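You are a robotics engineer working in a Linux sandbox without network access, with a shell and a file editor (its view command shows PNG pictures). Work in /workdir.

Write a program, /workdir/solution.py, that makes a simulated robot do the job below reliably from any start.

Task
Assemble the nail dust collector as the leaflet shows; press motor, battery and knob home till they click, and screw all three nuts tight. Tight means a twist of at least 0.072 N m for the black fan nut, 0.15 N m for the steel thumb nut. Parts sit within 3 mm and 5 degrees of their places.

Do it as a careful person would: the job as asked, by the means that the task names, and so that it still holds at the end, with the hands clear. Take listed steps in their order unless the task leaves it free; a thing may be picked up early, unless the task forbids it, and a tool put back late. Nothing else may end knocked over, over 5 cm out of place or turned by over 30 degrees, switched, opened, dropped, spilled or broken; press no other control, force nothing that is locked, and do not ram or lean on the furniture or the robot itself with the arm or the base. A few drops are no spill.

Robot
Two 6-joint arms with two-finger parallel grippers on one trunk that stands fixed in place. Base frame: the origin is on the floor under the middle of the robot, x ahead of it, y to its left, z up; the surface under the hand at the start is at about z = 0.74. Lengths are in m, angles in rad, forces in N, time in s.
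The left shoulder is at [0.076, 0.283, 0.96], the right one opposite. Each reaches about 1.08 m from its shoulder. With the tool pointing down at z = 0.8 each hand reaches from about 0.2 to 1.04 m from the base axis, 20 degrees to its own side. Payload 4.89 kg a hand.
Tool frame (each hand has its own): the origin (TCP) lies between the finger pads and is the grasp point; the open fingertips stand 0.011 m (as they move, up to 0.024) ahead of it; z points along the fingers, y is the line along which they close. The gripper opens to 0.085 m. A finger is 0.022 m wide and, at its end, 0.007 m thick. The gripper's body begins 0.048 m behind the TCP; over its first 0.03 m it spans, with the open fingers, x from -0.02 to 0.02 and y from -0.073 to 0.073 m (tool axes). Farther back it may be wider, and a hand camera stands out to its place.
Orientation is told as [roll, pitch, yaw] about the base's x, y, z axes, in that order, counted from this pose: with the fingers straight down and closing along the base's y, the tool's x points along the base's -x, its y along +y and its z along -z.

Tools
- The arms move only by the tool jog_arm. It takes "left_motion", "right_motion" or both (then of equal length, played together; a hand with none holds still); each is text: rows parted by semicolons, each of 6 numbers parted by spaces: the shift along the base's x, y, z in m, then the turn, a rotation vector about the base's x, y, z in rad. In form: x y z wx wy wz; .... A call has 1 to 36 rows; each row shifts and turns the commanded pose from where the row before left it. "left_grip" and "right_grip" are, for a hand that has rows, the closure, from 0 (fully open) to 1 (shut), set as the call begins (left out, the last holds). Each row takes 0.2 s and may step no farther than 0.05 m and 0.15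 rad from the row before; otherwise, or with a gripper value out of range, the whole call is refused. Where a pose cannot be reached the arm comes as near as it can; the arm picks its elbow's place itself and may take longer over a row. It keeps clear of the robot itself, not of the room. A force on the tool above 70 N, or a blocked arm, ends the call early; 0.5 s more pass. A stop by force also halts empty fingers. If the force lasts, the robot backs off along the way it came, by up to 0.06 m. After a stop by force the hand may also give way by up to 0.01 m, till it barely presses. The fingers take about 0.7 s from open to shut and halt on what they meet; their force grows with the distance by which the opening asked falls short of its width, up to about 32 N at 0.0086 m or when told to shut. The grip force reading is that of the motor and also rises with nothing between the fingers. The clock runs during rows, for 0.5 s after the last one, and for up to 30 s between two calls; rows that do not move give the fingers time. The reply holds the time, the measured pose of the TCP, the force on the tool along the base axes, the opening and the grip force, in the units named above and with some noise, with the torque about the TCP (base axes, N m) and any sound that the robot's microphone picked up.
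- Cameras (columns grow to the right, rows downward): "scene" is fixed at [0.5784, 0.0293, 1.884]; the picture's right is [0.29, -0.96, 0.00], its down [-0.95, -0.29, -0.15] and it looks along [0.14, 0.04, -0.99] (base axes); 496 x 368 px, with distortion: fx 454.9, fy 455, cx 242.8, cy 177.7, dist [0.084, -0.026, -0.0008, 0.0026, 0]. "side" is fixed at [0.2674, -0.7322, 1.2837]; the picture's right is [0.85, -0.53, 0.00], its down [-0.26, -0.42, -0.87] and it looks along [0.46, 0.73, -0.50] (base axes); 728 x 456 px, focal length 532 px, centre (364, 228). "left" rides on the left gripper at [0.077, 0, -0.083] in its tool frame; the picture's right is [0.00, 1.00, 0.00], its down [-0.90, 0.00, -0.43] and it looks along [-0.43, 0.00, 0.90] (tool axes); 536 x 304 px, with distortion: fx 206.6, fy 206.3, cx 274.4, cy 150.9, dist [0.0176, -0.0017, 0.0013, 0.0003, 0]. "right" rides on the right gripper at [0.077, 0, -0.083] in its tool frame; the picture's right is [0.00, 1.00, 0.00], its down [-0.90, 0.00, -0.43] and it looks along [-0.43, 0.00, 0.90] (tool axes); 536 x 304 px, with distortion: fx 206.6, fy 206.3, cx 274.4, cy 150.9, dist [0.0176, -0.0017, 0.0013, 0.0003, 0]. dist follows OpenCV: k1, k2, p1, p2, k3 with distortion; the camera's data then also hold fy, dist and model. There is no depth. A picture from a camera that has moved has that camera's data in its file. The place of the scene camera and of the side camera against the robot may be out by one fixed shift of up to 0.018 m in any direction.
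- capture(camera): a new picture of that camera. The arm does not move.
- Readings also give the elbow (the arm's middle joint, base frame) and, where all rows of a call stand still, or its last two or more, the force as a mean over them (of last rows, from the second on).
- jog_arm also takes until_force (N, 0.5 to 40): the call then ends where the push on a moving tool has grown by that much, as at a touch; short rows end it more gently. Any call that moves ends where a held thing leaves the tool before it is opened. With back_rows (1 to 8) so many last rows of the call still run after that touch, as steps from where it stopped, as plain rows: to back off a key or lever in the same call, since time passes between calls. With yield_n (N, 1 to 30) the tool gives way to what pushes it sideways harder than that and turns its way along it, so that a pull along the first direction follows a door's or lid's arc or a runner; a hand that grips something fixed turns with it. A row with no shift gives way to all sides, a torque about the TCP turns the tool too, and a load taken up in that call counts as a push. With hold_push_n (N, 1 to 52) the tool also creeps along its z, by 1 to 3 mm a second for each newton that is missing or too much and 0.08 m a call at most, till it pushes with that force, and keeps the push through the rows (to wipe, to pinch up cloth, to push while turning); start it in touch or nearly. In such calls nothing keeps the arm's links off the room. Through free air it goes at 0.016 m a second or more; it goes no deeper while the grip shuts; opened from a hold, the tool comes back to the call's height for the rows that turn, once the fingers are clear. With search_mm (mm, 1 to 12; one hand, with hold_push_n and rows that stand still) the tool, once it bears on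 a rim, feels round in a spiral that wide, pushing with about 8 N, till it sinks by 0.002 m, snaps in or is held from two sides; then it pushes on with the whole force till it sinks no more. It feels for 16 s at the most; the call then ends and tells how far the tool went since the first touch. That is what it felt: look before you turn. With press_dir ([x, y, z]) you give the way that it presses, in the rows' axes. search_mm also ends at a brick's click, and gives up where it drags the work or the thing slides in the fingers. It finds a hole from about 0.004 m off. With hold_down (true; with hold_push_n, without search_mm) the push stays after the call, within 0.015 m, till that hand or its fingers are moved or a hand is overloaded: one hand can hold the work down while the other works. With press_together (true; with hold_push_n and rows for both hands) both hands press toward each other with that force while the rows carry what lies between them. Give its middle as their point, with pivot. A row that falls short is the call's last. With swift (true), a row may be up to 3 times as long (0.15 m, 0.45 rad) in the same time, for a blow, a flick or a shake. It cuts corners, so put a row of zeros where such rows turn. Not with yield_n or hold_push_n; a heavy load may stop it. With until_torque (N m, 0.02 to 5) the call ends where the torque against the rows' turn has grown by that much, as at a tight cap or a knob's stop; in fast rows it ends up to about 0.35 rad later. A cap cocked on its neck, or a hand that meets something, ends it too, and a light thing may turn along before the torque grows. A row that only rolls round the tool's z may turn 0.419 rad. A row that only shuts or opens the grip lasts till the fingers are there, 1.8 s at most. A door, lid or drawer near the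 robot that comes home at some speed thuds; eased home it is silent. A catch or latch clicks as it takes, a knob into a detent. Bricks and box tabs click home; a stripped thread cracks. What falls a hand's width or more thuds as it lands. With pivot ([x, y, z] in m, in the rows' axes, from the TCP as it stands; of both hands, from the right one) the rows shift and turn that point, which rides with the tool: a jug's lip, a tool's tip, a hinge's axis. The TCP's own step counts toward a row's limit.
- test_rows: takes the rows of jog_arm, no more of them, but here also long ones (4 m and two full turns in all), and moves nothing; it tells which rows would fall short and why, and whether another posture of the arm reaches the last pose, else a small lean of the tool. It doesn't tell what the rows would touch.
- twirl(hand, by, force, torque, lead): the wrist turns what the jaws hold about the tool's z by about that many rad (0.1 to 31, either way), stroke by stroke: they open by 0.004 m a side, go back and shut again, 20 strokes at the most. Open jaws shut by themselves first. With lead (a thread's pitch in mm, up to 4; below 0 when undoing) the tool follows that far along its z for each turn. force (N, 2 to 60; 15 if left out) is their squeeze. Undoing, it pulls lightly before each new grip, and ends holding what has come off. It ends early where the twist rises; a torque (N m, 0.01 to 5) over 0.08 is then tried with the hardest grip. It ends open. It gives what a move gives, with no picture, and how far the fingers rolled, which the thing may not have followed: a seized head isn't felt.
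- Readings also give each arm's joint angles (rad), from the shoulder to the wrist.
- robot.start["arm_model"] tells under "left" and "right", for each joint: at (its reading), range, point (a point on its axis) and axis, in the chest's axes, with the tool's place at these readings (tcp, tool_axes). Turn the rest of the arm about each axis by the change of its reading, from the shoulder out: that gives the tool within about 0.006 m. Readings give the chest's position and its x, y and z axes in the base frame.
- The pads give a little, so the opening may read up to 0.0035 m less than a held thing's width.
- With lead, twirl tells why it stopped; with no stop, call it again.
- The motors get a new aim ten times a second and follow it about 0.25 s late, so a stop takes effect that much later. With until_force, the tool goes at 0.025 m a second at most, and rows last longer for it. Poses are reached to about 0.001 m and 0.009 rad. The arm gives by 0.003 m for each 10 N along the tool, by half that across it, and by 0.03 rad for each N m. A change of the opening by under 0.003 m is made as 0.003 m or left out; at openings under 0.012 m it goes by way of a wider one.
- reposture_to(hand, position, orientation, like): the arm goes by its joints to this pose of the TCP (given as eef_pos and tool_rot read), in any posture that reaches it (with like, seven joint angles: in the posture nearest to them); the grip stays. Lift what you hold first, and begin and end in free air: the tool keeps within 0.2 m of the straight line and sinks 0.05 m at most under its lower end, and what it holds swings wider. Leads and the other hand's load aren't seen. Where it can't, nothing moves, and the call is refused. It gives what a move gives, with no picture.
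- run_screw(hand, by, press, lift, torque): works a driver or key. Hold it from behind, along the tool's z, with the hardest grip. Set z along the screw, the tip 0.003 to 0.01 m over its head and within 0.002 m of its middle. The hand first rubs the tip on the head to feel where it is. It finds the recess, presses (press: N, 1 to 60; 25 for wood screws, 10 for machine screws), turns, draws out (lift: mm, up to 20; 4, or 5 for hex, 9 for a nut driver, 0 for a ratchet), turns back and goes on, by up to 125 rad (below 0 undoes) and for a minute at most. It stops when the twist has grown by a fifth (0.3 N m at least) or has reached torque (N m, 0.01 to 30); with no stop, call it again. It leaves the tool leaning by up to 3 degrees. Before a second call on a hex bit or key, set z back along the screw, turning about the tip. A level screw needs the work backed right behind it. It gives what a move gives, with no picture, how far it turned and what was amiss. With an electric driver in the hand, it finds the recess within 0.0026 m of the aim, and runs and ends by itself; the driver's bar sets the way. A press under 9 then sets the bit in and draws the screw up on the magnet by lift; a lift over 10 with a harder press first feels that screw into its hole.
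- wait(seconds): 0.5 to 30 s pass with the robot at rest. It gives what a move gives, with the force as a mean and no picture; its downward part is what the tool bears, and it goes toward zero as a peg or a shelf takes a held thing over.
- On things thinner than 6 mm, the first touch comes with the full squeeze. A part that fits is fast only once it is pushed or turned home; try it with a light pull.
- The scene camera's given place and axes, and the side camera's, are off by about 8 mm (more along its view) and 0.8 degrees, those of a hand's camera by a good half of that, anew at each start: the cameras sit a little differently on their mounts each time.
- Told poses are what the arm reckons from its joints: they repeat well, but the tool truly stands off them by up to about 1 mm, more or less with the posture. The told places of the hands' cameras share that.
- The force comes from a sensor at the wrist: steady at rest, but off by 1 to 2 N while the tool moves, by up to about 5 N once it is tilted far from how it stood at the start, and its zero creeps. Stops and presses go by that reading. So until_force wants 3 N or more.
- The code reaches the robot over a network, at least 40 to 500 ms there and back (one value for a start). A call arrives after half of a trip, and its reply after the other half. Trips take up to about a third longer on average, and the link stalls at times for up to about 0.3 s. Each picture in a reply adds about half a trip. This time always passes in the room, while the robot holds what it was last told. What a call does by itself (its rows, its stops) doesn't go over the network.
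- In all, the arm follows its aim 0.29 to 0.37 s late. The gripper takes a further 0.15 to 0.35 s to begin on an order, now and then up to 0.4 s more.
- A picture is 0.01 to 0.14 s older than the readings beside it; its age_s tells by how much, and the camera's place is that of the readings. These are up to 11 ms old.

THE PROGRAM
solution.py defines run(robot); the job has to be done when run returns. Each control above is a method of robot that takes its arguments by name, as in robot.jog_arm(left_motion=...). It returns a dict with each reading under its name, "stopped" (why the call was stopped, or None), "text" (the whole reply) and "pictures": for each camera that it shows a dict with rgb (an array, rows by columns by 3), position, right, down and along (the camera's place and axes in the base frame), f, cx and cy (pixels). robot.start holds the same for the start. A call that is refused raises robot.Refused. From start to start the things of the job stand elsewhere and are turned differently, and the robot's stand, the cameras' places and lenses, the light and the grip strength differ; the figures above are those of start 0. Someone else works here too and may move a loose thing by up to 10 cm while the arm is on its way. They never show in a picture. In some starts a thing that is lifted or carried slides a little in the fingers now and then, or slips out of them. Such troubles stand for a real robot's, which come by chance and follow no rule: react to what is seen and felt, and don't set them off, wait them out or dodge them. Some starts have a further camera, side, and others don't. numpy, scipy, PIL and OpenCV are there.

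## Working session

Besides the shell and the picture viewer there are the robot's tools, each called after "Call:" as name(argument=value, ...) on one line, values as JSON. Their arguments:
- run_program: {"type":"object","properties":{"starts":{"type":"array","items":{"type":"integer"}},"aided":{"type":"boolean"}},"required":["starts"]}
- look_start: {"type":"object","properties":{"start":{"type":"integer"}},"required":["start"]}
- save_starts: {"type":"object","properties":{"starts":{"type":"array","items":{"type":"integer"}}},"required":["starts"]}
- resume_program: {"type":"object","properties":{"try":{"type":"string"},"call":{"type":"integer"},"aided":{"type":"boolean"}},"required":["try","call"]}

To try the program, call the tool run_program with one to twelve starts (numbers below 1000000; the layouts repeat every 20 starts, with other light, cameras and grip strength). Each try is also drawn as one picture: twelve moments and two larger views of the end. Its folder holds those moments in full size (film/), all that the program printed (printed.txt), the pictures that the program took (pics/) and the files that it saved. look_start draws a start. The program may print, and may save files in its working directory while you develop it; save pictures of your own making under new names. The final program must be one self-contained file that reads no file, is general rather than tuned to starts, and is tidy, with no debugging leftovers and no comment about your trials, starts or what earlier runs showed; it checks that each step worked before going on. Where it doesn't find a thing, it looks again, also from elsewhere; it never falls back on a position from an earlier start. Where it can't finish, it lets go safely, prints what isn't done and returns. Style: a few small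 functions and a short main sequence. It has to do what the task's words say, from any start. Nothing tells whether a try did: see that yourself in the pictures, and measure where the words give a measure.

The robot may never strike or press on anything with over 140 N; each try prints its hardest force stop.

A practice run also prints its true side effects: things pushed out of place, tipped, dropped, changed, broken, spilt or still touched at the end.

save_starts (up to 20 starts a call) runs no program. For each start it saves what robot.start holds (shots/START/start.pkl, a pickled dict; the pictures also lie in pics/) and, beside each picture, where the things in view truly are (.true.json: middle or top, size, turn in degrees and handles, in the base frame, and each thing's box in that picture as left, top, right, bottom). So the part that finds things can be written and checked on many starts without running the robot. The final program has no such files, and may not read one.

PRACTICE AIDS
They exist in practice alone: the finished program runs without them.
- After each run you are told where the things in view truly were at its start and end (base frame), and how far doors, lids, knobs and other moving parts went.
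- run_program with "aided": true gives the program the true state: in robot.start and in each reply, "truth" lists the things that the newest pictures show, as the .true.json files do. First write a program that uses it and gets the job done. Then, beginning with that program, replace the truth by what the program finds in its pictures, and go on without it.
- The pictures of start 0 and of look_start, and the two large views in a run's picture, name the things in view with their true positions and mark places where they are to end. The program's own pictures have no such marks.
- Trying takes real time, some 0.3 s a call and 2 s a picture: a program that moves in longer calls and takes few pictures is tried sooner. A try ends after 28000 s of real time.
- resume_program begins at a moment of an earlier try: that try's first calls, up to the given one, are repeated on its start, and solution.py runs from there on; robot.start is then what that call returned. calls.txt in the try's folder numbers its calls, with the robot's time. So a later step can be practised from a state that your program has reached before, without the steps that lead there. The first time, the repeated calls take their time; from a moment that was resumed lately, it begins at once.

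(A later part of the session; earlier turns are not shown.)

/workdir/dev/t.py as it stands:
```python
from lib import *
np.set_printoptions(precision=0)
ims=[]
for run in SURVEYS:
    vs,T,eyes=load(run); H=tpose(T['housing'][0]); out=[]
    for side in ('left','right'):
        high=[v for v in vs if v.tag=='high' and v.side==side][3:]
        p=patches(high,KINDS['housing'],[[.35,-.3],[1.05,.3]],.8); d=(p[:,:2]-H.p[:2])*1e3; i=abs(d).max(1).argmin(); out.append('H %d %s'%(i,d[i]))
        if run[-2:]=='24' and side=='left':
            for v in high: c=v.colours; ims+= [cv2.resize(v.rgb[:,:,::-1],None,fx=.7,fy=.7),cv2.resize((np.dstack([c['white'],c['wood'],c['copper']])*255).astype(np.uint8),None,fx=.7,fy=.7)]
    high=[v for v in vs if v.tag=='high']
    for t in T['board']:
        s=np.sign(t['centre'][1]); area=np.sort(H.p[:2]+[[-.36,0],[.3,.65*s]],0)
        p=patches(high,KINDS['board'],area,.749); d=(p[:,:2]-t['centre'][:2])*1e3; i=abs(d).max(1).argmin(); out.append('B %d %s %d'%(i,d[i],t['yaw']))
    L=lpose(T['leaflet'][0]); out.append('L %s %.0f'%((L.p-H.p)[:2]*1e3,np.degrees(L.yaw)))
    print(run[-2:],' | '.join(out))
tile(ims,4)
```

```bash
cd /workdir && cat src/50_job.py; cat dev/debug.py; cat dev/drops.py
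```

```text
# ---------------------------------------------------------------- taking and setting down

LEAST_PITCH, MOST_PITCH = -0.55, 0.85


@dataclass
class Grasp:
    price: float
    tool: Pose
    width: float
    square: bool = False    # the part is then held as for fitting
    opening: float = OPEN


def righting(lean):
    """The wrist's pitch that stands a load upright, or as nearly as may be."""
    return np.clip(-lean, LEAST_PITCH, MOST_PITCH)


def square_grasps(step, pose):
    period, width, up = step.kind.period, step.width * MM, pose.R[:, 2]
    if pose.tilt < (0.55 if period else 0.1):
        for angle, higher in product(np.arange(0, 6.2, period or math.pi / 12), (0, 3, 6.5)):
            y = pose.R @ turn(Z * (step.across + angle)) @ X
            tcp = pose(Z * ((step.tips + higher) * MM + tip_reach(width)))
            yield Grasp(3 * higher, Pose(tcp, np.c_[np.cross(up, y), y, -up]), width, square=True)


def slanted_grasps(kind, pose):
    """Grasps for a part that lies askew or in a cramped place, and has to be set down again first."""
    handle, up = kind.shape.solids[kind.handle], pose.R[:, 2]
    centre = pose((handle.min(0) + handle.max(0)) / 2)
    for angle in np.arange(0, 6.2, kind.period / 2 or math.pi / 12):
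        across = turn(Z * angle) @ X
        y, width = pose.R @ across, np.ptp(handle @ across)
        yaw = math.atan2(-y[0], y[1])
        for pitch in np.linspace(LEAST_PITCH, MOST_PITCH, 8) if abs(y[2]) < 0.3 and width < 0.07 else ():
            R, lean = facing(yaw, pitch), wrap(math.atan2(up @ turn(Z * yaw) @ X, up[2]) - pitch)
            price = 25 + 40 * abs(y[2]) + 5 * (pitch ** 2 + righting(lean) ** 2)
            price += 120 * max(0, abs(lean + righting(lean)) - 0.25)
            for depth, aside in product((6, 3, 0), (0, -4, 4, -8, 8)):
                tcp = centre + R @ [aside * MM, 0, depth * MM - tip_reach(width)]
                yield Grasp(price + 3 * (6 - depth) + 0.2 * aside ** 2, Pose(tcp, R), width)


def leaning(bench, hand, grasp):
    """The grasp itself and, near the wall or the end of the arm's reach, the same with the wrist leaning back."""
    yield grasp
    tool, tips = grasp.tool, grasp.tool(Z * (tip_reach(grasp.width) - 3 * MM))
    for axis, cramped in ((X, hand.leftmost(tool) > bench.wall - 0.015), (-Y, hand.stretch(tool) > REACH)):
        for lean in (0.1, 0.2, 0.35, 0.55) if cramped else ():
            leant = Pose(tips + turn(axis * lean) @ (tool.p - tips), turn(axis * lean) @ tool.R)
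            yield Grasp(grasp.price + 20 + 30 * lean + 250 * abs(leant.R[2, 1] - tool.R[2, 1]), leant, grasp.width)


def strain(bench, hand, tool):
    """A price for how near the pose is to the arm's limits and to the wall."""
    yaw = heading(tool.R)
    return (abs(yaw) + 200 * (hand.stretch(tool) > REACH) + 30 * max(0, 10 - (bench.wall - hand.leftmost(tool)) / MM)
            + 1000 * (abs(yaw) > SWING + 0.2 or abs(yaw - hand.bearing(tool)) > 2.9))


def crowding(hand, tool, opening, obstacles):
    """A price for how near the hand comes to the obstacles on its way to the pose."""
    points = np.vstack([tool(hand_points(opening)), hand.joints(tool) - Z * 0.07])
    points = np.vstack([points - tool.R[:, 2] * back for back in (0, 0.02, 0.045)])
    room = np.array([obstacle.clearance(points) for obstacle in obstacles]) / MM
    return (0.15 * (10 - room) ** 2 + 100 * (1.2 - room).clip(0)).sum()


def priced(bench, hand, thing, grasp, limit):
    """The grasp with a wide and with a narrow opening, at its whole price, if that may be under the limit."""
    tool, shut = grasp.tool, grasp.tool(hand_points(round(grasp.width, 3)))
    price = grasp.price + strain(bench, hand, tool) + 100 * max(0, 1.2 - (shut[:, 2].min() - TABLE) / MM)
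    price += sum(40 for failed in bench.fumbles
                 if math.dist(failed.p, tool.p) < 5 * MM and np.linalg.norm(turn_of(failed.R.T @ tool.R)) < 0.5)
    obstacles = [other for other in bench.fixtures + bench.loose
                 if other is not thing and other.distance(tool.p[None]) < 0.25]
    for gap, extra in ((16 * MM, 0), (8 * MM, 4)) if price < limit else ():
        opening = round(min(grasp.width + gap, OPEN), 3)
        extra += 100 * max(0, 0.5 - thing.clearance(tool(hand_points(opening))) / MM)
        yield replace(grasp, price=price + extra + crowding(hand, tool, opening, obstacles), opening=opening)


def best_grasp(bench, hand, step, thing):
    best = Grasp(math.inf, None, 0)
    for grasp in sorted([*square_grasps(step, thing.pose), *slanted_grasps(step.kind, thing.pose)], key=lambda g: g.price):
        for way in leaning(bench, hand, grasp) if grasp.price < best.price else ():
            best = min([best, *priced(bench, hand, thing, way, best.price)], key=lambda g: g.price)
    if best.price > 1000:
        raise bench.fumbled(thing, hand.aim, "lies where the fingers can't get at it")
    return best


def take(bench, hand, step, thing):
    """Grips the part, after a last look from just above it; tells whether it is held as for fitting."""
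    shape, grasp = thing.kind.shape, best_grasp(bench, hand, step, thing)
    tool, level = grasp.tool, abs(thing.pose.R[2, 2]) > 0.999999
    bench.travel(hand, tool.moved(-tool.R[:, 2] * 0.045), grasp.opening)
    view = hand.look()
    pose = fit([*thing.views, view], shape, thing.pose, RESTING if level else FREELY, (3, 2, 2))
    if edge_match([view], shape, pose) < 0.2:
        raise bench.fumbled(thing, tool, "is not where it was")
    shift = (pose(shape.middle) - thing.middle) * [1, 1, not level]
    tool = tool.moved(shift)
    hand.go(tool.moved(-tool.R[:, 2] * 0.035))
    if hand.feel(tool, force=6, step=4 * MM):
        raise bench.fumbled(thing, tool, "can't be reached: the fingers met something")
    hand.go(tool)
    hand.set_opening(0)
    if abs(hand.opening - grasp.width) > 4 * MM:
        hand.set_opening(grasp.opening)
        raise bench.fumbled(thing, tool, "was missed")
    middle, R = tool.R.T @ (thing.middle + shift - hand.pose.p) * [1, 0, 1], tool.R.T @ thing.pose.R
    R = turn(np.cross(R[:, 2], unit(R[:, 2] * [1, 0, 1]))) @ R
    hand.load, bench.fumbles = Thing(thing.kind, Pose(middle - R @ shape.middle, R)), []
    bench.forget(thing)
    return grasp.square


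def set_down(bench, hand):
    """Stands the load on a free spot, as upright as the wrist can make it."""
    load, opening = hand.load, round(min(hand.opening + 16 * MM, OPEN), 3)
    spot, up = bench.free_spot(load.kind.shape.radius), DOWN @ load.pose.R[:, 2]
    tools = [Pose(np.r_[(spot - R @ load.middle)[:2], TABLE - (hand.body() @ R[2]).min()], R)
             for R in (facing(yaw, righting(math.atan2(up[0], up[2]))) for yaw in np.linspace(-1.5, 1.5, 7))]
    tool = min(tools, key=lambda tool: strain(bench, hand, tool)
               + crowding(hand, tool, opening, bench.fixtures + bench.loose))
    bench.travel(hand, tool.moved(Z * 0.015))
    hand.feel(tool.moved(-Z * 3 * MM), force=4)
    hand.go(hand.aim.moved(Z * 0.5 * MM))
    hand.let_go(16 * MM)
    bench.loose.append(Thing(load.kind, tool @ load.pose))
    hand.go(hand.aim.moved(-tool.R[:, 2] * 0.04), step=0.01)


def tool_over(seat, step):
    return Pose(seat(Z * ((step.tips + step.meets + 10) * MM + tip_reach(step.width * MM))), DOWN)


def fetch(bench, step):
    """Gets the part squarely into a hand that reaches its seat; returns that hand."""
    for _ in range(6):
        thing, goal = bench.whereabouts(step.kind), tool_over(bench.seat(step), step)
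        there = Pose(thing.middle, DOWN)
        hand = bench.use(min(bench.hands, key=lambda hand: hand.stretch(there) + 0.2 * (hand.stretch(goal) > REACH)
                             + 10 * max(0, hand.stretch(there) - REACH + 0.04)))
        if not any(view.eye is hand for view in bench.housing.views):
            bench.see_housing(hand)
        thing = bench.inspect(hand, thing)
        if thing:
            reaches = hand.stretch(goal) <= max(REACH, min(other.stretch(goal) for other in bench.hands))
            if take(bench, hand, step, thing) and reaches:
                return hand
            set_down(bench, hand)
    raise Trouble(f"the {step.name} was not found or could not be stood upright")


def draw_near(bench):
    """Where a seat is beyond both arms, slides the housing a little toward the robot by its rim."""
    beyond = max(min(hand.stretch(tool_over(bench.seat(step), step)) for hand in bench.hands) for step in STEPS) - REACH
    if beyond < -5 * MM:
        return
    rim = min((bench.housing.pose(np.array([-10, y, 80]) * MM) for y in (-69.5, 69.5)), key=lambda point: point[0])
    tool = Pose(rim, facing(wrap(bench.housing.pose.yaw, math.pi)))
    room = min(bench.housing.distance(thing.corners + X * 0.045).min() for thing in bench.loose) + 0.04
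    shift = -X * np.clip(min(beyond + 0.015, room), 0, 0.04)
    hand = bench.hand
    bench.travel(hand, tool.moved(Z * 0.025), 45 * MM)
    if not hand.feel(tool):
        hand.set_opening(0)
        hand.go(hand.aim.moved(shift), step=3 * MM)
        hand.let_go(16 * MM)
        bench.housing.pose = bench.housing.pose.moved(shift)
    bench.see_housing(hand)


# ---------------------------------------------------------------- fitting

def check_load(hand, view):
    """Allows for a load that has slid down the fingers; one that has turned or shifted won't do."""
    shape, was = hand.load.kind.shape, view.tool @ hand.load.pose
    along_fingers = [0.15 * MM, 0.15 * MM, 5 * MM, 0.003, 0.003, 0.003]
    slid = max((fit([view], shape, was.moved(-Z * drop * MM), along_fingers, (4, 3, 2, 2)) for drop in (0, 4, 8, 12)),
               key=lambda pose: edge_match([view], shape, pose) - 5 * abs(pose.p[2] - was.p[2]))
    match, free = (edge_match([view], shape, pose) for pose in (slid, fit([view], shape, slid, FREELY)))
    if match < max(0.15, 0.45 * free):
        raise Trouble(f"the {hand.load.kind.name} has shifted in the fingers")
    if was.p[2] - slid.p[2] > 1.5 * MM:
        hand.load.pose = hand.load.pose.moved(Z * (was.p[2] - slid.p[2]))


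def seated_tool(bench, hand, step):
    """The tool's pose when the load is in its seat."""
    seat, held = bench.seat(step), hand.load.pose
    yaw, period = SWING if step.twist else 0.0, step.kind.period
    if period:
        yaw += wrap(seat.yaw - Pose(None, DOWN @ held.R).yaw - yaw, period)
    return Pose(seat.p - facing(yaw) @ held.p, facing(yaw))


def height(hand, tool):
    return (hand.pose.p[2] - tool.p[2]) / MM


def misfit(hand, why):
    """The trouble with a load that won't go on; a two-faced one is then taken to be upside down."""
    if hand.load.kind.two_faced:
        hand.load = hand.load.flipped()
    return Trouble(f"the {hand.load.kind.name} {why}")


def bring_in(bench, hand, step):
    """Lowers the load into its guide, feeling round for it if need be; returns the seated tool pose."""
    for attempt in range(3):
        bench.travel(hand, seated_tool(bench, hand, step).moved(Z * (step.meets + 18) * MM))
        view = hand.look()
        check_load(hand, view)
        view.blank(view.tool(hand.load.corners))
        if step.kind.shape.radius < 0.06 and not bench.refit_housing([view, *bench.housing.views * (not attempt)]):
            bench.housing.views = ()
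            raise Trouble("the housing is not where it was")
        tool = seated_tool(bench, hand, step)
        hand.go(tool.moved(Z * (step.meets + 5) * MM), step=5 * MM)
        hand.go(tool.moved(Z * (step.meets + 5) * MM))
        if step.click:
            hand.sounds.clear()
        hand.feel(tool.moved(-Z * 3 * MM))
        if step.rests + 2 < height(hand, tool) < step.meets - 2.5 and not step.twist:
            hand.push(12 if step.click else 7)
        if height(hand, tool) > step.rests + 2:
            hand.push(12 if step.click else 5, search_mm=4)
        if height(hand, tool) < step.rests + 2.4:
            return tool
        hand.go(hand.aim.moved(Z * (step.meets + 18 - height(hand, tool)) * MM), step=4 * MM)
    raise misfit(hand, "does not find its way in")


def press_home(hand):
    for force in (30, 45):
        hand.push(force)
        if hand.sounds[-1:] == ["snap"]:
            hand.let_go()
            return
    raise misfit(hand, "does not click")


def tighten(hand, step, zero):
    """Turns the nut on in small steps until the twist is well over its due; tells whether it got there."""
    felt = [0, 0, 0]
    while len(felt) < 24 and sorted(felt)[-3] < 1.5 * step.twist and (len(felt) < 12 or max(felt) > 0.06):
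        hand.roll(0.7 * step.twist)
        felt.append(hand.twist - zero)
    return sorted(felt)[-3] > 1.1 * step.twist


def screw(hand, step, tool):
    """Runs the nut down stroke by stroke, bearing on it and following its sideways pull, and tightens it."""
    if height(hand, tool) < 1.8:
        raise misfit(hand, "slides over the thread")
    axis = hand.pose(hand.load.pose.p)
    grip = Pose(np.r_[axis[:2], tool(hand.load.pose.p)[2] + (step.tips + 2.5) * MM + tip_reach(step.width * MM)], tool.R)
    for _ in range(18):
        hand.jog([np.r_[-Z * 3 * MM, 0, 0, 0]])
        seated = hand.roll(heading(hand.aim.R) + SWING, until_torque=0.08)
        pull = hand.force
        hand.let_go()
        grip = grip.moved((pull - hand.force) * [1, 1, 0] * GIVE)
        hand.roll(heading(hand.aim.R) - SWING)
        hand.go(grip)
        zero = hand.rest_twist() if seated else 0
        hand.set_opening(0)
        if abs(hand.opening - step.width * MM) > 3 * MM:
            hand.set_opening((step.width + 8) * MM)
            raise Trouble(f"the {step.name} is off its thread", Thing(step.kind, upright(*axis)))
        if seated and tighten(hand, step, zero):
            hand.let_go()
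            return
    if hand.feel(grip.moved(Z * 0.012), force=4):
        print(f"The {step.name} is on its thread but may not be tight.")
        hand.let_go()
        return
    hand.load = Thing(step.kind, grip.inverse() @ upright(*axis))
    raise misfit(hand, "does not take the thread")


def press_again(hand):
    """If the motor has been heard to leave its catch, presses it home again by the nut."""
    for force in (30, 45) if "pop" in hand.sounds else ():
        hand.set_opening(0)
        hand.push(force)
        hand.let_go()
        if hand.sounds[-1] == "snap":
            break
    hand.sounds.clear()


def in_place(bench, hand, step):
    """Looks at the result. A part that lies in its place only loosely is taken again if it is off."""
    views = bench.see_housing(hand)
    if step.click or step.twist:
        return
    seat, shape = bench.seat(step), step.kind.shape
    starts = [seat.turned(Z * yaw) for yaw in (np.arange(0, step.kind.period, 0.15) if step.kind.period < 1 else [0])]
    pose = max((fit(views, shape, start, FREELY) for start in starts), key=lambda pose: edge_match(views, shape, pose))
    off = seat.inverse() @ pose
    if edge_match(views, shape, pose) < 0.25:
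        raise Trouble(f"the {step.name} is not in its place")
    if np.linalg.norm(off.p[:2]) > 2.4 * MM or off.p[2] > 4 * MM or off.tilt > 0.07:
        take(bench, hand, step, Thing(step.kind, pose, views=views))
        raise Trouble(f"the {step.name} sat askew")


def back_off(bench, trouble):
    """Gets the hand out of what it was doing, and stands its load on the table."""
    hand, bench.housing.views = bench.hand, ()
    bench.loose += filter(None, [trouble.dropped])
    hand.jog([STILL] * 3)
    if hand.load:
        set_down(bench, hand)
    elif hand.aim.p[2] < OVER_ALL:
        hand.go(hand.aim.moved(-hand.aim.R[:, 2] * 0.02), step=5 * MM)


def install(bench, step):
    last = None
    for _ in range(12):
        try:
            if last:
                back_off(bench, last)
            hand = fetch(bench, step)
            tool = bring_in(bench, hand, step)
            if step.click:
                press_home(hand)
            elif step.twist:
                screw(hand, step, tool)
                press_again(hand)
            else:
                hand.let_go()
            in_place(bench, hand, step)
            return bench.record(step)
        except Trouble as trouble:
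            last = trouble
    raise last


def finish(bench):
    """Lets go of anything still held and takes the hands away."""
    for hand in sorted(bench.hands, key=lambda hand: hand is not bench.hand) * 2:
        try:
            if hand.load:
                set_down(bench, hand)
            bench.park(hand)
        except Trouble as trouble:
            print(f"While clearing the {hand.side} hand: {trouble}.")


def run(robot):
    bench = Bench(robot)
    try:
        bench.get_to_know()
        draw_near(bench)
        for step in STEPS:
            install(bench, step)
    except Exception as trouble:
        print(f"Stopped: {trouble}. Not fitted:", ", ".join(step.name for step in STEPS[len(bench.done):]))
    finish(bench)


# ================= development logging only
import pickle, time, traceback, re
np.set_printoptions(suppress=True,precision=1,linewidth=170)
NOW=[0.]; NV=[0]; TRUTH={}; NCALL=[0]; LOGF=open('log.txt','w')
def log(*a): print('%d@%.0f'%(NCALL[0],NOW[0]),*a,file=LOGF,flush=True)
def fmt(p): return '%s y%.1f t%.1f'%(p.p*1e3,np.degrees(p.yaw),np.degrees(p.tilt))
def th(t): return 'None' if t is None else '%s %s s%.2f'%(t.kind.name,fmt(t.pose),t.score)
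CAP=[2300]
class Cap(BaseException): pass
class Spy:
    def __init__(s,r): s.r=r
    def __getattr__(s,k): return getattr(s.r,k)
    def capture(s,**kw):
        NCALL[0]+=1; r=s.r.capture(**kw); s.last=r; return r
    def jog_arm(s,**kw):
        NCALL[0]+=1
        if NOW[0]>CAP[0]: raise Cap()
        try: r=s.r.jog_arm(**kw)
        except Exception as e: log('REFUSED',e,str(kw)[:300]); raise
        NOW[0]=r['time_s']; side='left' if 'left_motion' in kw else 'right'; o={k:v for k,v in kw.items() if 'motion' not in k and 'grip' not in k}
        if o or r['stopped'] or r.get('heard'):
            extra=[l for l in r['text'].split('\n') if 'went since' in l]
            log('   ',side[0],o,np.array(r[side+'_eef_pos'])*1e3,'yaw %.2f'%r[side+'_tool_rot'][2],'F',np.array(r[side+'_wrist_force']),'T',np.array(r[side+'_wrist_torque'])*100,'w %.1f ff %.0f'%(r[side+'_grip_width']*1e3,r[side+'_finger_force']),'HEARD '+str(r['heard']) if r.get('heard') else '',re.sub(r'stopped in row (\d+) \(.*?\): ',r'r\1 ',re.sub('the force on the tool changed.*','touch',re.sub('the torque grew.*','torque',r['stopped'] or '')))[:110],*extra)
        return r
_look=Hand.look
def look(self):
    v=_look(self); v.n=NV[0]; NV[0]+=1
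    pickle.dump(dict(rgb=v.rgb,told=(v.told.p,v.told.R),f=v.f,centre=v.centre,dist=v.dist,opening=self.opening,side=self.side,white=self.white,mount=(self.mount.p,self.mount.R),time=NOW[0],call=NCALL[0],truth=self.robot.last.get('truth'),load=self.load and (self.load.kind.name,self.load.pose.p,self.load.pose.R)),open('view%03d.pkl'%v.n,'wb'))
    return v
Hand.look=look
_tinit=Trouble.__init__
def tinit(s,*a): _tinit(s,*a); log('TROUBLE',a[0],*[th(x) for x in a[1:]]); 'was dropped' in str(a[0]) or print('%d@%.0f'%(NCALL[0],NOW[0]),str(a[0])[:70],end='; ')
Trouble.__init__=tinit
def spy(owner,name,before=None,after=None):
    f=owner[name] if isinstance(owner,dict) else getattr(owner,name)
    def g(*a,**k):
        if before: log(name,before(*a,**k))
        t0=time.process_time(); r=f(*a,**k)
        if after: log(name,'->',after(r,*a,**k),'v%d cpu%.0f'%(NV[0]-1,time.process_time()-t0))
        return r
    owner.__setitem__(name,g) if isinstance(owner,dict) else setattr(owner,name,g)
G=globals()
spy(Bench,'find_housing',after=lambda r,b,h:th(b.housing))
spy(Bench,'calibrate',after=lambda r,b,h:'%s %s m%.2f mount %s %s'%(r,fmt(b.housing.pose),edge_match(b.housing.views,HOUSING,b.housing.pose),h.mount.p*1e3,turn_of(h.mount.R)*1e3))
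spy(Bench,'refit_housing',after=lambda r,b,vs:'%s %s %s'%(r,fmt(b.housing.pose),['%.2f'%edge_match([v],b.housing.kind.shape,b.housing.pose) for v in vs]))
spy(Bench,'take_stock',after=lambda r,b,vs:'\n      '.join(th(t) for t in [b.leaflet,*b.boards,*b.loose]))
spy(Bench,'inspect',after=lambda r,b,h,t:h.side+' '+th(r))
spy(Bench,'find_wall',after=lambda r,b,h:b.wall)
spy(Bench,'free_spot',after=lambda r,*a:r*1e3)
spy(G,'install',before=lambda b,s:'=========== '+s.name)
spy(G,'best_grasp',after=lambda r,b,h,s,t:'price %.0f sq %d wall %.0f str %.0f %s head %.2f tilt %.2f w%.0f o%.0f room %s'%(r.price,r.square,min(999,(b.wall-h.leftmost(r.tool))*1e3),h.stretch(r.tool)*1e3,r.tool.p*1e3,heading(r.tool.R),np.arccos(min(1,-r.tool.R[2,2])),r.width*1e3,r.opening*1e3,{x.kind.name:round(float(x.clearance(r.tool(hand_points(r.opening)))*1e3),1) for x in b.fixtures+b.loose if x is not t and x.clearance(r.tool(hand_points(r.opening)))<.01}))
spy(Bench,'search',after=lambda r,b,vs,t:th(r))
spy(G,'take',after=lambda r,b,h,s,t:'w %.1f held %s'%(h.opening*1e3,fmt(Pose(np.zeros(3),DOWN)@h.load.pose)))
def _cl(h,v):
    S=h.load.kind.shape; was=v.tool@h.load.pose; fr=fit([v],S,was,FREELY); sl=fit([v],S,was,[0.15*MM,0.15*MM,5*MM,.003,.003,.003],(4,3,2,2))
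    return 'v%d was %.2f slid %.2f dz %.1f free %.2f d %s t%.1f'%(v.n,edge_match([v],S,was),edge_match([v],S,sl),(sl.p[2]-was.p[2])*1e3,edge_match([v],S,fr),(fr.p-was.p)*1e3,np.degrees(fr.tilt))
spy(G,'check_load',before=_cl)
spy(G,'bring_in',after=lambda r,b,h,s:'goal %s off %s'%(r.p*1e3,(h.pose.p-r.p)*1e3))
spy(G,'set_down',before=lambda b,h:h.side)
spy(G,'draw_near',after=lambda r,b:fmt(b.housing.pose))
_roll=Hand.roll; FELT=[]
def roll(s,a,**k):
    r=_roll(s,a,**k)
    if 0<a<.2 and not k: FELT.append(round(s.twist*100))
    return r
Hand.roll=roll
def _ti(r,h,s,z):
    o='%s zero %.3f %s'%(r,z,FELT); print(s.name,sorted(FELT)[-3:],end='; '); FELT.clear(); return o
spy(G,'tighten',after=_ti)
def _ip(r,b,h,s):
    seat,S,vs=b.seat(s),s.kind.shape,b.housing.views
    p=max((fit(vs,S,seat.turned(Z*y),FREELY) for y in (np.arange(0,.78,.15) if s.name=='impeller' else [0])),key=lambda p:edge_match(vs,S,p)); return '%s m%.2f'%(fmt(seat.inverse()@p),edge_match(vs,S,p))
spy(G,'in_place',after=_ip)
def _guard(owner,name):
    f=owner[name] if isinstance(owner,dict) else getattr(owner,name)
    def g(*a,**k):
        try: return f(*a,**k)
        except Trouble: raise
        except Exception: log(traceback.format_exc()); print(traceback.format_exc()[-700:]); raise
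    owner.__setitem__(name,g) if isinstance(owner,dict) else setattr(owner,name,g)
_guard(G,'install'); _guard(G,'draw_near'); _guard(Bench,'get_to_know')
_run=run
def run(robot):
    try: _run(Spy(robot)); print('END %.0f s, %d calls, %d views'%(NOW[0],NCALL[0],NV[0]))
    except Cap: log('CAP'); print('CAP')
    except Exception: log(traceback.format_exc()); print(traceback.format_exc()[-600:])


# ================= development: let parts fall on the way, to practise picking them up again
RNG=np.random.default_rng(); BUDGET=[0]; LOW=0.2
_travel=Bench.travel
def travel(b,hand,goal,opening=None):
    if hand.load and BUDGET[0]>0 and sys._getframe(1).f_code.co_name=='bring_in':
        BUDGET[0]-=1
        ways=[b.way(hand,[hand.aim.moved(-X*k),goal.moved(-X*k),goal]) for k in (0,.05,.12)]
        way=min(ways,key=lambda w:1000*(0.02-np.array([b.leaflet.distance(p(hand.body())).min() for p in w])).clip(0).sum()+sum(p.p[2]-TABLE for p in w))
        hand.go(way[0],step=0.015); rows=hand.rows_along(way[1:],0.025); k=int(len(rows)*RNG.uniform(LOW,1.0))
        for i in range(0,k,36): hand.jog(rows[i:min(k,i+36)])
        load,hand.load=hand.load,None; where=hand.pose
        hand.jog((rows[k:k+2]+[STILL]*3),hand.opening+RNG.uniform(3,6)*MM); hand.set_opening(hand.opening+10*MM)
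        log('DROP',load.kind.name,'%d/%d'%(k,len(rows)),'over',b.housing.pose.inverse()((hand.pose@load.pose).p)*1e3)
        raise Trouble('the %s was dropped'%load.kind.name,Thing(load.kind,hand.pose@load.pose))
    return _travel(b,hand,goal,opening)
Bench.travel=travel
import sys
def screw(hand,step,tool):
    if height(hand,tool)<1.8: raise misfit(hand,'slides over the thread')
    hand.jog([np.r_[-Z*3*MM,0,0,0]]); hand.roll(heading(hand.aim.R)+SWING,until_torque=0.08); hand.let_go()
_install=install
def install(b,step):
    BUDGET[0]=1; t0=NOW[0]; CAP[0]=NOW[0]+450
    if t0>2300: return
    try: _install(b,step); print('%s ok %.0f'%(step.name,NOW[0]-t0),end='; ')
    except (Trouble,Cap) as e:
        print('%s FAILED %s'%(step.name,e)); log('FAILED',step.name); CAP[0]=1e9; b.done.append(step)
        try: back_off(b,Trouble('giving up'))
        except Trouble: pass
    CAP[0]=1e9
```

```bash
cd /workdir && ./mk && cat dev/lib.py dev/cases.py && cat /tmp/t.py /tmp/g.py /tmp/o.py
```

```text
import glob,pickle,sys
for _f in sorted(glob.glob('/workdir/src/[0-2]*.py')): exec(compile(open(_f).read(),_f,'exec'))
from tile import *
class E:
    def __init__(s,x=np.zeros(6)): s.mount=Pose(x[:3].copy(),turn(x[3:6])); s.casts=[]
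    @property
    def white(s): return np.median(s.casts[:9],axis=0)
def draw(v,shape,pose,s=4,half=None,col=(0,0,255)):
    idx=shape.visible(pose.inverse()(v.pose.p)); px=v.project(pose(shape.points[idx]))
    allp=v.project(pose(shape.corners)); c=(allp.min(0)+allp.max(0))/2
    if half is None: half=int((allp.max(0)-allp.min(0)).max()/2+8)
    x0,y0=(c-half).astype(int); 
    Mx=np.float32([[s,0,-x0*s],[0,s,-y0*s]]); im=cv2.warpAffine(gam(v.rgb[:,:,::-1]),Mx,(int(2*half*s),)*2,flags=cv2.INTER_CUBIC)
    for p in px: cv2.circle(im,tuple((((p-[x0,y0])*s)*16).astype(int).tolist()),12,col,-1,cv2.LINE_AA,4)
    return im
def drawn(v,shape,pose,size=330):
    allp=v.project(pose(shape.corners)); half=min(200,int((allp.max(0)-allp.min(0)).max()/2+8))
    return cv2.resize(draw(v,shape,pose,size/2/half,half),(size,size))
for _f in sorted(glob.glob('/workdir/src/[3-9]*.py')): exec(compile(open(_f).read(),_f,'exec'))
np.set_printoptions(suppress=True,precision=1,linewidth=170)
def fmt(p): return '%s y%.1f t%.1f'%(p.p*1e3,np.degrees(p.yaw),np.degrees(p.tilt))
def LV(run,n,eye=None):
    d=pickle.load(open(f'/workdir/runs/{run}/view{n:03d}.pkl','rb')); p,R=d['told']
    if eye is None: eye=E(); eye.mount=Pose(*d['mount'])
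    v=View(dict(rgb=d['rgb'],position=p,right=R[:,0],down=R[:,1],along=R[:,2],f=d['f'][0],fy=d['f'][1],cx=d['centre'][0],cy=d['centre'][1],dist=d['dist']),eye); v.opening=d['opening']
    v.tool=v.told@CAMERA.inverse(); v.side=d['side']; v.n=n
    for solid in finger_solids(v.opening): cv2.fillConvexPoly(v.free,cv2.convexHull(v.project(v.tool(solid)).astype(np.int32)),0)
    v.free[-len(v.free)//9:]=0
    v.free=cv2.erode(v.free,np.ones((5,5),np.uint8),borderValue=0)
    if 'white' in d: eye.casts=[d['white']]
    elif not eye.casts:
        eye.casts=[None]; cs=[]
        for k in range(40):
            if len(cs)<9 and os.path.exists(f'/workdir/runs/{run}/view{k:03d}.pkl'):
                u=LV(run,k,eye)
                if u.side==v.side: cs.append(u.cast())
        eye.casts=cs
    v.truth=d.get('truth')
    return v
def ortho(v,pose,z,w,h,s):
    Xg,Yg=np.meshgrid((np.arange(w)-w/2)*s,(h/2-np.arange(h))*s)
    return v.sample(v.rgb[:,:,::-1].copy(),v.project(pose(np.stack([Xg,Yg,0*Xg+z],-1).reshape(-1,3))).reshape(h,w,2))
import os
NAMES={'fan motor':'motor','fan impeller':'impeller','black fan nut':'fan_nut','pleated filter':'filter','copper grille':'grille','steel thumb nut':'thumb_nut','battery pack':'battery','wrist pad':'pad','speed knob':'knob','dust collector housing':'housing','dust collector leaflet':'leaflet','left dust collector parts board':'board','right dust collector parts board':'board'}
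SURVEYS=sorted([os.path.basename(p) for p in glob.glob('/workdir/runs/01[03]_*')],key=lambda s:int(s.split('start')[1]))
def load(run):
    eyes={'left':E(),'right':E()}; vs=[]; T={}
    for f in sorted(glob.glob(f'/workdir/runs/{run}/view*.pkl')):
        d=pickle.load(open(f,'rb')); v=LV(run,int(f[-7:-4]),eyes[d['side']]); v.tag=d.get('tag'); vs.append(v)
        for t in d.get('truth') or []:
            if t['name'] in NAMES:
                l=T.setdefault(NAMES[t['name']],[])
                if not any(np.linalg.norm(np.array(u['centre'])-t['centre'])<.005 for u in l): l.append(t)
    return vs,T,eyes
def tpose(t): return upright(*t['centre'][:2],t['foot_top_z'][0],np.radians(t['yaw']))
def calib(vs,T,eyes):
    for side,e in eyes.items():
        fit([v for v in vs if v.side==side and v.tag=='cal'],HOUSING,tpose(T['housing'][0]),[.01,.01,.0005,.002,.002,.1],reaches=(14,12,10,8,6,4,3,2,2,2),eye=e)
def loaded(run):
    vs,T,eyes=load(run)
    for k,(p,R) in pickle.load(open(f'/workdir/runs/{run}/mounts.pkl','rb')).items(): eyes[k].mount=Pose(p,R)
    return vs,T,eyes
def lpose(t): return upright(*t['centre'][:2],.74,np.radians(t['yaw']))@upright(0,-.0965,0)
from lib import *
import re
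def cases(*batches):
    """(run, name, view numbers, truth, housing pose, steps done, guess) for each search after a drop"""
    out=[]
    for run in sorted(sum([glob.glob('/workdir/runs/%s_*'%a) for a in batches],[])):
        txt=open(run+'/log.txt').read(); parts=re.split(r'(?=\n\d+@\d+ install =====)',txt)[1:]
        for i,p in enumerate(parts):
            m=re.search(r'TROUBLE the (\w+) was dropped \w+ \[(.*?)\] y(\S+)',p)
            if not m: continue
            name=m.group(1); guess=upright(*np.array(m.group(2).split(),float)*MM,np.radians(float(m.group(3))))
            vs=[int(x) for x in re.findall(r'search -> .* v(\d+) cpu',p[m.end():])][:2]
            if not vs:
                r=re.findall(r'refit_housing -> .* v(\d+) cpu',p[m.end():]); vs=[int(r[0])+3] if r and os.path.exists(run+'/view%03d.pkl'%(int(r[0])+3)) else []
            for k,n in enumerate(vs):
                if k and 'TROUBLE' in p[m.end():].split(' v%d cpu'%n)[0] or k and 'take ->' in p[m.end():].split(' v%d cpu'%n)[0]: break
                T=[t for j in range(n-2,n+1) for t in pickle.load(open(run+'/view%03d.pkl'%j,'rb'))['truth']]
                c=[t for t in T if NAMES.get(t['name'])==name]; H=[t for t in T if NAMES.get(t['name'])=='housing']
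                if not c or not H: continue
                c=min(c,key=lambda t:np.linalg.norm(t['centre'][:2]-guess.p[:2]))
                done=[s for j,s in enumerate(STEPS[:i]) if 'FAILED' not in parts[j]]
                out.append((os.path.basename(run),name,[n-2,n-1,n],c,tpose(H[-1]),done,guess))
    return out
def views_of(run,ns):
    eye=None; vs=[]
    for n in ns: v=LV(run,n,eye); eye=v.eye; vs.append(v)
    return vs
if __name__=='__main__':
    C=cases(*sys.argv[1:]); pickle.dump([(r,n,ns,c,(H.p,H.R),[STEPS.index(s) for s in d],(g.p,g.R)) for r,n,ns,c,H,d,g in C],open('/tmp/cases.pkl','wb')); print(len(C))
    ims=[]; seen=set()
    for run,name,ns,c,H,done,g in C:
        h=H.inverse()(c['centre'])
        if (run,name) in seen or not(abs(h[0])<.165 and abs(h[1])<.12) or (c['tilt']<3 and c['centre'][2]<.772 and abs(h[0])>.112): continue
        seen.add((run,name)); v=views_of(run,ns)[2]; px=v.project(np.array([c['centre']]))[0].astype(int); half=110 if KINDS[name].shape.radius>.04 else 55
        im=cv2.copyMakeBorder(gam(v.rgb[:,:,::-1]),300,300,300,300,0); im=cv2.resize(im[px[1]+300-half:px[1]+300+half,px[0]+300-half:px[0]+300+half],(240,240),interpolation=cv2.INTER_CUBIC)
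        cv2.putText(im,'%s %s t%d'%(run[-2:],name,c['tilt']),(3,14),0,.5,(0,0,255),1); ims.append((name,im))
    tile([i for _,i in sorted(ims,key=lambda x:x[0])],6)
from lib import *
from cases import views_of
from scipy.optimize import differential_evolution
import time
TAU=float(os.environ.get('TAU',.4))
def blots(view,colour):
    mask=cv2.morphologyEx(((view.colours[colour]>0.5)&view.free).astype(np.uint8),cv2.MORPH_OPEN,np.ones((2,2)))
    for contour in cv2.findContours(mask,cv2.RETR_EXTERNAL,cv2.CHAIN_APPROX_SIMPLE)[0]:
        cv2.fillConvexPoly(mask,cv2.convexHull(contour),1)
    return mask
def on_colour(views, kind, place):
    shape = kind.shape
    points = shape.corners[ConvexHull(shape.corners).vertices] - shape.middle
    sums=[np.cumsum((blots(v,kind.colour)-TAU)*v.free,1,dtype=np.float32) for v in views]
    ways=disc(1,sides=16)
    def attitudes(x):
        return (Rotation.from_rotvec(x[..., 3:] * [1, 1, 0]) * Rotation.from_rotvec(x[..., 3:] * Z)).as_matrix()
    def miss(x):
        world = points @ attitudes(x.T).swapaxes(1, 2) + x.T[:, None, :3]
        total=(TABLE - world[..., 2]).clip(0).max(1) * 3e5
        for view,F in zip(views,sums):
            px=view.project(world.reshape(-1, 3)).reshape(len(world), -1, 2)
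            rim=np.take_along_axis(px,(px@ways.T).argmax(1)[...,None],1); step=np.roll(rim,-1,1)-rim
            total-=sum((view.sample(F,rim+step*t)*step[...,1]).sum(1) for t in (.1,.3,.5,.7,.9))/5
        return total
    bounds = [(place[0] - .15, place[0] + .15), (place[1] - .15, place[1] + .15), (TABLE, TABLE + .13), (-1.6, 1.6), (-1.6, 1.6), (-3.2, 3.2)]
    r = differential_evolution(miss, bounds, popsize=25, maxiter=150, tol=0, polish=False, vectorized=True, updating='deferred', seed=0, strategy=STRAT, recombination=.9)
    R = attitudes(r.x)
    return Pose(r.x[:3] - R @ shape.middle, R), -r.fun/len(views)/1e4
def tumbled(views, kind, place):
    shape=kind.shape; rough,s=on_colour(views,kind,place)
    atts=[rough.R@turn(X*f)@turn(Z*y) for f in (0,math.pi) for y in (np.arange(0,kind.period,.11) if kind.period<1 else (0,math.pi/2))]
    mid=rough(shape.middle)
    best=best_of(judged(views,kind,Pose(mid-R@shape.middle,R)) for R in atts)
    best=best_of([best,judged(views,kind,best.pose)])
    return rough,s,best
STRAT=os.environ.get('ST','currenttobest1bin')
if __name__=='__main__':
  C=pickle.load(open('/tmp/cases.pkl','rb')); ims=[]
  for run,name,ns,c,H,done,g in C:
    if name not in sys.argv[1:]: continue
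    vs=views_of(run,ns); t0=time.process_time(); rough,s,b=tumbled(vs,KINDS[name],g[0]); S=KINDS[name].shape
    print(run[-2:],name,ns[0],'true z%.0f t%d'%(c['centre'][2]*1e3-740,c['tilt']),'| rough',(rough(S.middle)-c['centre'])*1e3,'t%.0f s%.2f'%(np.degrees(rough.tilt),s),'| fit',(b.middle-c['centre'])*1e3,'t%.0f s%.2f'%(np.degrees(b.pose.tilt),b.score),'cpu%.0f'%(time.process_time()-t0),flush=True)
# grasp planning on survey results for some layouts
from lib import *
import time
class R: pass
def bench_for(T):
    r=R(); r.start=pickle.load(open('/workdir/shots/0/start.pkl','rb'))
    b=Bench(r); b.housing=Thing(KINDS['housing'],tpose(T['housing'][0]))
    b.leaflet=Thing(KINDS['leaflet'],lpose(T['leaflet'][0])); b.boards=[Thing(KINDS['board'],tpose(t)) for t in T['board']]
    b.wall=round((np.mean([t['centre'][1] for t in T['board']])+.01)/.05)*.05-.01+.602
    return b
if __name__=='__main__':
  for run in SURVEYS[int(sys.argv[1])::2]:
    vs,T,eyes=loaded(run); b=bench_for(T)
    sv=[v for v in vs if v.tool.p[2]>1.0 and v.tag!='cal']
    b.take_stock(sv); pickle.dump([(t.kind.name,t.pose.p,t.pose.R,t.score) for t in b.loose],open(f'/tmp/stock_{run}.pkl','wb'))
    out=[]; worst=0
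    for s in STEPS:
        ts=[t for t in b.loose if t.kind is s.kind]
        if not ts: out.append(s.name+' MISSING'); continue
        t=ts[0]; goal=tool_over(b.seat(s),s); there=Pose(t.middle,DOWN)
        h=min(b.hands,key=lambda hand: hand.stretch(there)+0.2*(hand.stretch(goal)>REACH)+(hand.stretch(there)>REACH-0.04))
        t0=time.process_time(); g=best_grasp(b,h,s,t); worst=max(worst,time.process_time()-t0); tool=g.tool; wr=(b.wall-h.leftmost(tool))*1e3
        room=min(x.clearance(tool(hand_points(g.opening))) for x in b.fixtures+b.loose if x is not t)*1e3
        tl=np.arccos(min(1,-tool.R[2,2]))
        if not g.square or g.price>20 or wr<25 or h.stretch(tool)>.79 or room<2: out.append('%s/%s t%.0f sq%d p%.0f wall%.0f str%.0f/%.0f tilt%.2f room%.1f'%(s.name,h.side[0],np.degrees(t.pose.tilt),g.square,g.price,min(wr,99),h.stretch(tool)*1e3,h.stretch(goal)*1e3,tl,room))
        b.loose.remove(t)
    print(int(run[-2:])%20,'cpu%.1f'%worst,' | '.join(out),flush=True)
from lib import *
import time
sys.path.insert(0,'/tmp')
from g import bench_for
def truth_of(run,upto):
    T={}
    for n in range(upto+1):
        d=pickle.load(open(f'/workdir/runs/{run}/view{n:03d}.pkl','rb'))
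        for t in d.get('truth') or []:
            if t['name'] in NAMES:
                k=NAMES[t['name']]; l=T.setdefault(k,[])
                if k in('board','thumb_nut'):
                    if not any(np.linalg.norm(np.array(u['centre'])-t['centre'])<.005 for u in l): l.append(t)
                else: T[k]=[t]
    return T
def case(run,ns,name,guess,done=0,score=0):
    T=truth_of(run,ns[-1]); b=bench_for(T)
    for s in STEPS[:done]: b.record(s)
    eye=None; vs=[]
    for n in ns:
        v=LV(run,n,eye); eye=v.eye; vs.append(v)
    step=next(s for s in STEPS if s.name==name)
    t0=time.process_time(); r=b.search(vs,Thing(step.kind,upright(*guess,0.85),score))
    print(run,ns,name,fmt(r.pose),'s%.2f'%r.score,'cpu%.1f'%(time.process_time()-t0),'true',[(t['centre'],t.get('tilt')) for t in T[name]])
    h=next(h for h in b.hands if h.side==vs[0].side)
    b.loose=[r]; t0=time.process_time()
    try:
        g=best_grasp(b,h,step,r); print('   grasp p%.0f sq%d'%(g.price,g.square),g.tool.p*1e3,'head %.2f tilt %.2f'%(heading(g.tool.R),np.arccos(min(1,-g.tool.R[2,2]))),'w%.0f o%.0f'%(g.width*1e3,g.opening*1e3),'room %.1f'%(b.housing.clearance(g.tool(hand_points(g.opening)))*1e3),'cpu%.1f'%(time.process_time()-t0))
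    except Trouble as e: print('   ',e)
    return [drawn(v,step.kind.shape,r.pose) for v in vs]
if __name__=='__main__':
    ims=[]
    ims+=case('015_start47',[32,33,34],'motor',(0.552,0.473))
    ims+=case('015_start57',[80,81,82],'fan_nut',(0.805,0.152),2)
    ims+=case('015_start62',[135,136,137],'thumb_nut',(0.443,-0.159),5)
    cv2.imwrite('/workdir/v/a.png',np.vstack([np.hstack(ims[i:i+3]) for i in range(0,len(ims),3)]))
```

```bash
cd /workdir && cat dev/summ.py; python3 dev/summ.py 018; cat dev/strokes.py
```

```text
import sys,glob,re
for run in sorted(glob.glob('/workdir/runs/%s_*'%sys.argv[1])):
    out=[]; step=''; cur=''
    for l in open(run+'/log.txt'):
        m=re.search(r'install =+ (\w+)',l)
        if m: out.append(cur); cur=m.group(1)[:3]+':'
        m=re.search(r'bring_in -> .* off \[(.*?)\]',l)
        if m: cur+='(%s)'%','.join(m.group(1).split())
        if 'search_mm' in l: cur+='S'
        if 'HEARD' in l: cur+=''.join({'pop':'P','snap':'s'}.get(w,'['+w+']') for w in re.findall(r'[a-z]+',l.split('HEARD')[1].split(' r')[0])[:3])
        if 'TROUBLE' in l: cur+='!'
        if 'set_down' in l: cur+='D'
        if 'until_torque' in l: cur+='.'
    out.append(cur); print(run[-2:],' '.join(out))
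63  mot:(0.3,-0.1,1.6)s imp:!(0.,-0.2,-0.4) fan:(-0.2,-0.,4.4)......... fil:(0.3,-0.2,-0.3) gri:(0.3,0.1,-0.3) thu:(0.3,0.1,6.4)......... thu:(0.7,-0.2,4.)......... bat:(0.8,0.6,9.7)s pad:(0.2,0.4,-0.4) kno:DSs(0.2,-0.3,-0.4)
64  mot:(0.2,0.,1.5)s imp:S(-0.4,0.9,-0.5) fan:S(-0.2,0.9,4.3)......... fil:!(0.3,0.1,-0.6) gri:(0.1,0.,-0.1) thu:(-0.6,0.6,4.6)......... thu:S(0.1,0.7,4.5)......... bat:S(0.6,1.7,9.6)s pad:(-0.1,0.7,0.5) kno:S(0.6,0.3,1.2)s
65  mot:!(-0.1,0.1,1.5)s imp:(0.1,-0.3,-0.3) fan:SP[the][left](0.4,-0.8,4.3).........s fil:(0.1,0.2,-0.3) gri:(0.3,-0.,0.2) thu:!(-0.2,0.1,5.)......... thu:D(-0.2,-0.3,4.8)......... bat:D(-0.7,0.2,7.1)s pad:(0.,0.2,1.2) kno:Ss(-0.2,0.1,0.1)
66  mot:(0.1,-0.1,1.7)s imp:(0.,-0.1,-0.6) fan:S(-1.5,1.,4.4)......... fil:(0.5,0.2,-0.2) gri:(-0.4,-0.1,0.2) thu:!(-0.7,0.2,5.6)......... thu:!S(1.4,0.4,4.5)......... bat:(0.7,0.7,10.2)s pad:(-0.1,0.2,1.) kno:(0.9,0.3,1.2)s
67  mot:D!(-0.3,0.1,2.4)s imp:(0.,0.1,-0.4) fan:SP(-1.5,-1.5,5.2).........s fil:!(0.1,0.2,-0.3) gri:(0.2,-0.1,-0.1) thu:S(-1.4,0.2,4.7)......... thu:D(0.4,0.6,4.8)......... bat:S(0.2,1.1,11.5)s pad:(-0.1,0.7,0.8) kno:(0.4,-0.2,1.4)s
68  mot:[thud]!(-0.5,-0.2,0.9)s imp:(0.2,0.1,-0.5) fan:(-0.4,0.4,4.4).P.s....... fil:(0.1,-0.2,-0.3) gri:(0.6,-0.2,0.5) thu:S(-6.,1.7,4.4)......... thu:!!!(0.9,-0.2,-2.1)!DDS(5.,-2.6,0.)!DDDS(5.1,-2.3,0.2)!DDDS(4.7,-1.4,0.)!DDDSS(4.6,-3.6,-0.1)!DDD(0.3,0.2,5.)......... bat:(0.6,0.6,10.4)s pad:(0.4,0.4,0.1) kno:(0.2,-0.2,1.4)s
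69  mot:(0.,0.3,1.9)s imp:!(0.4,-0.,-0.5) fan:D(-0.3,0.5,4.3)...P.s..... fil:D(0.1,0.4,0.1) gri:(0.1,-0.3,-0.) thu:(-0.4,0.6,4.5)......... thu:D(-0.,0.7,4.5)......... bat:(0.6,0.9,9.9)s pad:(0.1,0.7,-0.1) kno:(-0.1,0.1,1.3)s
70  mot:(0.4,-0.2,1.5)s imp:(-0.,-0.3,-0.8) fan:(-0.1,0.3,4.1)..P.s...... fil:(0.5,-0.3,-0.6) gri:(-0.3,-0.2,-0.3) thu:!(-0.8,-0.1,5.1)......... thu:(-0.4,0.,4.8)......... bat:(0.3,-0.,10.5)s pad:(-0.1,0.,1.3) kno:S(-0.3,-0.9,1.1)s
71  mot:(0.2,-0.,1.4)s imp:S(-1.5,-0.6,1.6) fan:SP(-2.2,0.3,5.4).........s fil:(0.5,-0.2,-0.1) gri:(-0.1,0.2,0.3) thu:(-0.5,-0.2,4.7)......... thu:D(-0.1,0.3,5.2)......... bat:(0.9,0.8,10.6)s pad:(-0.2,0.,0.2) kno:!(-0.,-0.3,1.3)s
72  mot:(-0.2,-0.,1.4)s imp:(0.4,0.4,-0.3) fan:(-0.6,0.6,3.9)....P.s.... fil:(0.5,0.3,0.) gri:(0.2,0.6,-0.) thu:D(0.1,0.1,4.8)......... thu:(0.,0.5,5.1)......... bat:(0.3,0.5,10.5)s pad:(0.4,0.4,0.3) kno:(0.4,0.1,1.4)s
73  mot:(-0.1,0.3,1.8)s imp:(-0.1,-0.1,-0.5) fan:(-0.2,0.2,4.2)...P.sP.s.... fil:(0.3,-0.,-0.3) gri:(0.2,0.2,-0.2) thu:(-0.5,-0.1,4.4)......... thu:(0.1,0.4,4.1)......... bat:(0.5,0.1,9.7)s pad:(1.,0.2,0.1) kno:Ss(0.2,0.3,-0.1)
74  mot:(0.4,0.3,1.4)s imp:(0.7,-0.1,-0.4) fan:(-0.2,0.3,4.1)...P.s..... fil:(0.5,0.2,-0.1) gri:(-0.2,-0.1,0.1) thu:(-0.2,-0.1,4.6)......... thu:!(0.7,0.2,4.7)......... bat:(0.3,0.5,10.5)s pad:(0.6,-0.2,0.) kno:!D(0.6,0.1,0.9)s


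# ================= development: compare ways of turning the fan nut
RNG=np.random.default_rng()
def screw(hand,step,tool):
    log('BEGIN',list(hand.sounds)); hits=[]
    top=tool.moved(Z*(step.meets+2)*MM); hand.go(Pose(np.r_[hand.aim.p[:2],top.p[2]],tool.R),step=2*MM)
    for d in np.vstack([[0,0,0],at(disc(1,sides=6),0),at(disc(1.8,sides=9),0)]):
        hand.go(top.moved(d)); p0=hand.pose.p; t0=NOW[0]; hand.feel(tool.moved(d+Z*2*MM),force=4); h1=height(hand,tool); hand.push(5); h=height(hand,tool)
        log('PROBE',(p0-tool.p)[:2]*1e3,(hand.pose.p-tool.p)[:2]*1e3,'h %.1f %.1f'%(h1,h),'F',hand.force,list(hand.sounds),'t%.1f'%(NOW[0]-t0))
        if h<6.5: hits.append(hand.pose.p-tool.p)
        hand.go(Pose(np.r_[hand.aim.p[:2],top.p[2]],tool.R),step=3*MM)
    d=np.mean(hits,axis=0)*[1,1,0]; hand.go(top.moved(d)); hand.go(top.moved(d)); hand.feel(tool.moved(d+Z*2*MM))
    if height(hand,tool)>6.5: hand.push(5,search_mm=4)
    axis=hand.pose(hand.load.pose.p)
    grip=Pose(np.r_[axis[:2],tool(hand.load.pose.p)[2]+(step.tips+2.5)*MM+tip_reach(step.width*MM)],tool.R)
    for i in range(3):
        hand.jog([np.r_[-Z*3*MM,0,0,0]]); hand.roll(heading(hand.aim.R)+SWING,until_torque=0.08); pull=hand.force; hand.let_go()
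        grip=grip.moved((pull-hand.force)*[1,1,0]*GIVE); hand.roll(heading(hand.aim.R)-SWING); hand.go(grip); hand.set_opening(0)
    side=1
    for i in range(64):
        if 'pop' in hand.sounds[-1:]: hand.push(30); hand.let_go(); hand.go(Pose(grip.p,facing(side*SWING))); hand.set_opening(0)
        if 'pop' in hand.sounds[-1:]: log('STAYS OUT')
        hand.sounds.clear(); way=(i//2)%4; t0=NOW[0]; z0=hand.pose.p[2]; opt={}
        if way<2: hand.jog([np.r_[-Z*(3,6.5)[way]*MM,0,0,0]])
        else: opt=dict(hold_push_n=(10,18)[way-2])
        try: st=hand.roll(heading(hand.aim.R)+side*SWING,until_torque=0.08,**opt)
        except Trouble: st='refused'
        pull=hand.force; dz=hand.pose.p[2]-z0; t1=NOW[0]; tw=hand.twist; yaw=heading(hand.pose.R); hand.let_go()
        log('STROKE',way,side,'dz %.1f'%(dz*1e3),'F',pull-hand.force,'tw %.2f'%tw,'yaw %.2f'%yaw,'t %.1f'%(t1-t0),list(hand.sounds),'STOP' if st else '')
        grip=grip.moved((pull-hand.force)*[1,1,0]*GIVE*.5); side=-side
        hand.roll(heading(hand.aim.R)-side*SWING); hand.go(Pose(grip.p+np.r_[RNG.normal(0,.25*MM,2),0],facing(side*SWING))); hand.set_opening(0)
        if NOW[0]>950: break
    hand.let_go(); raise Cap()
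```

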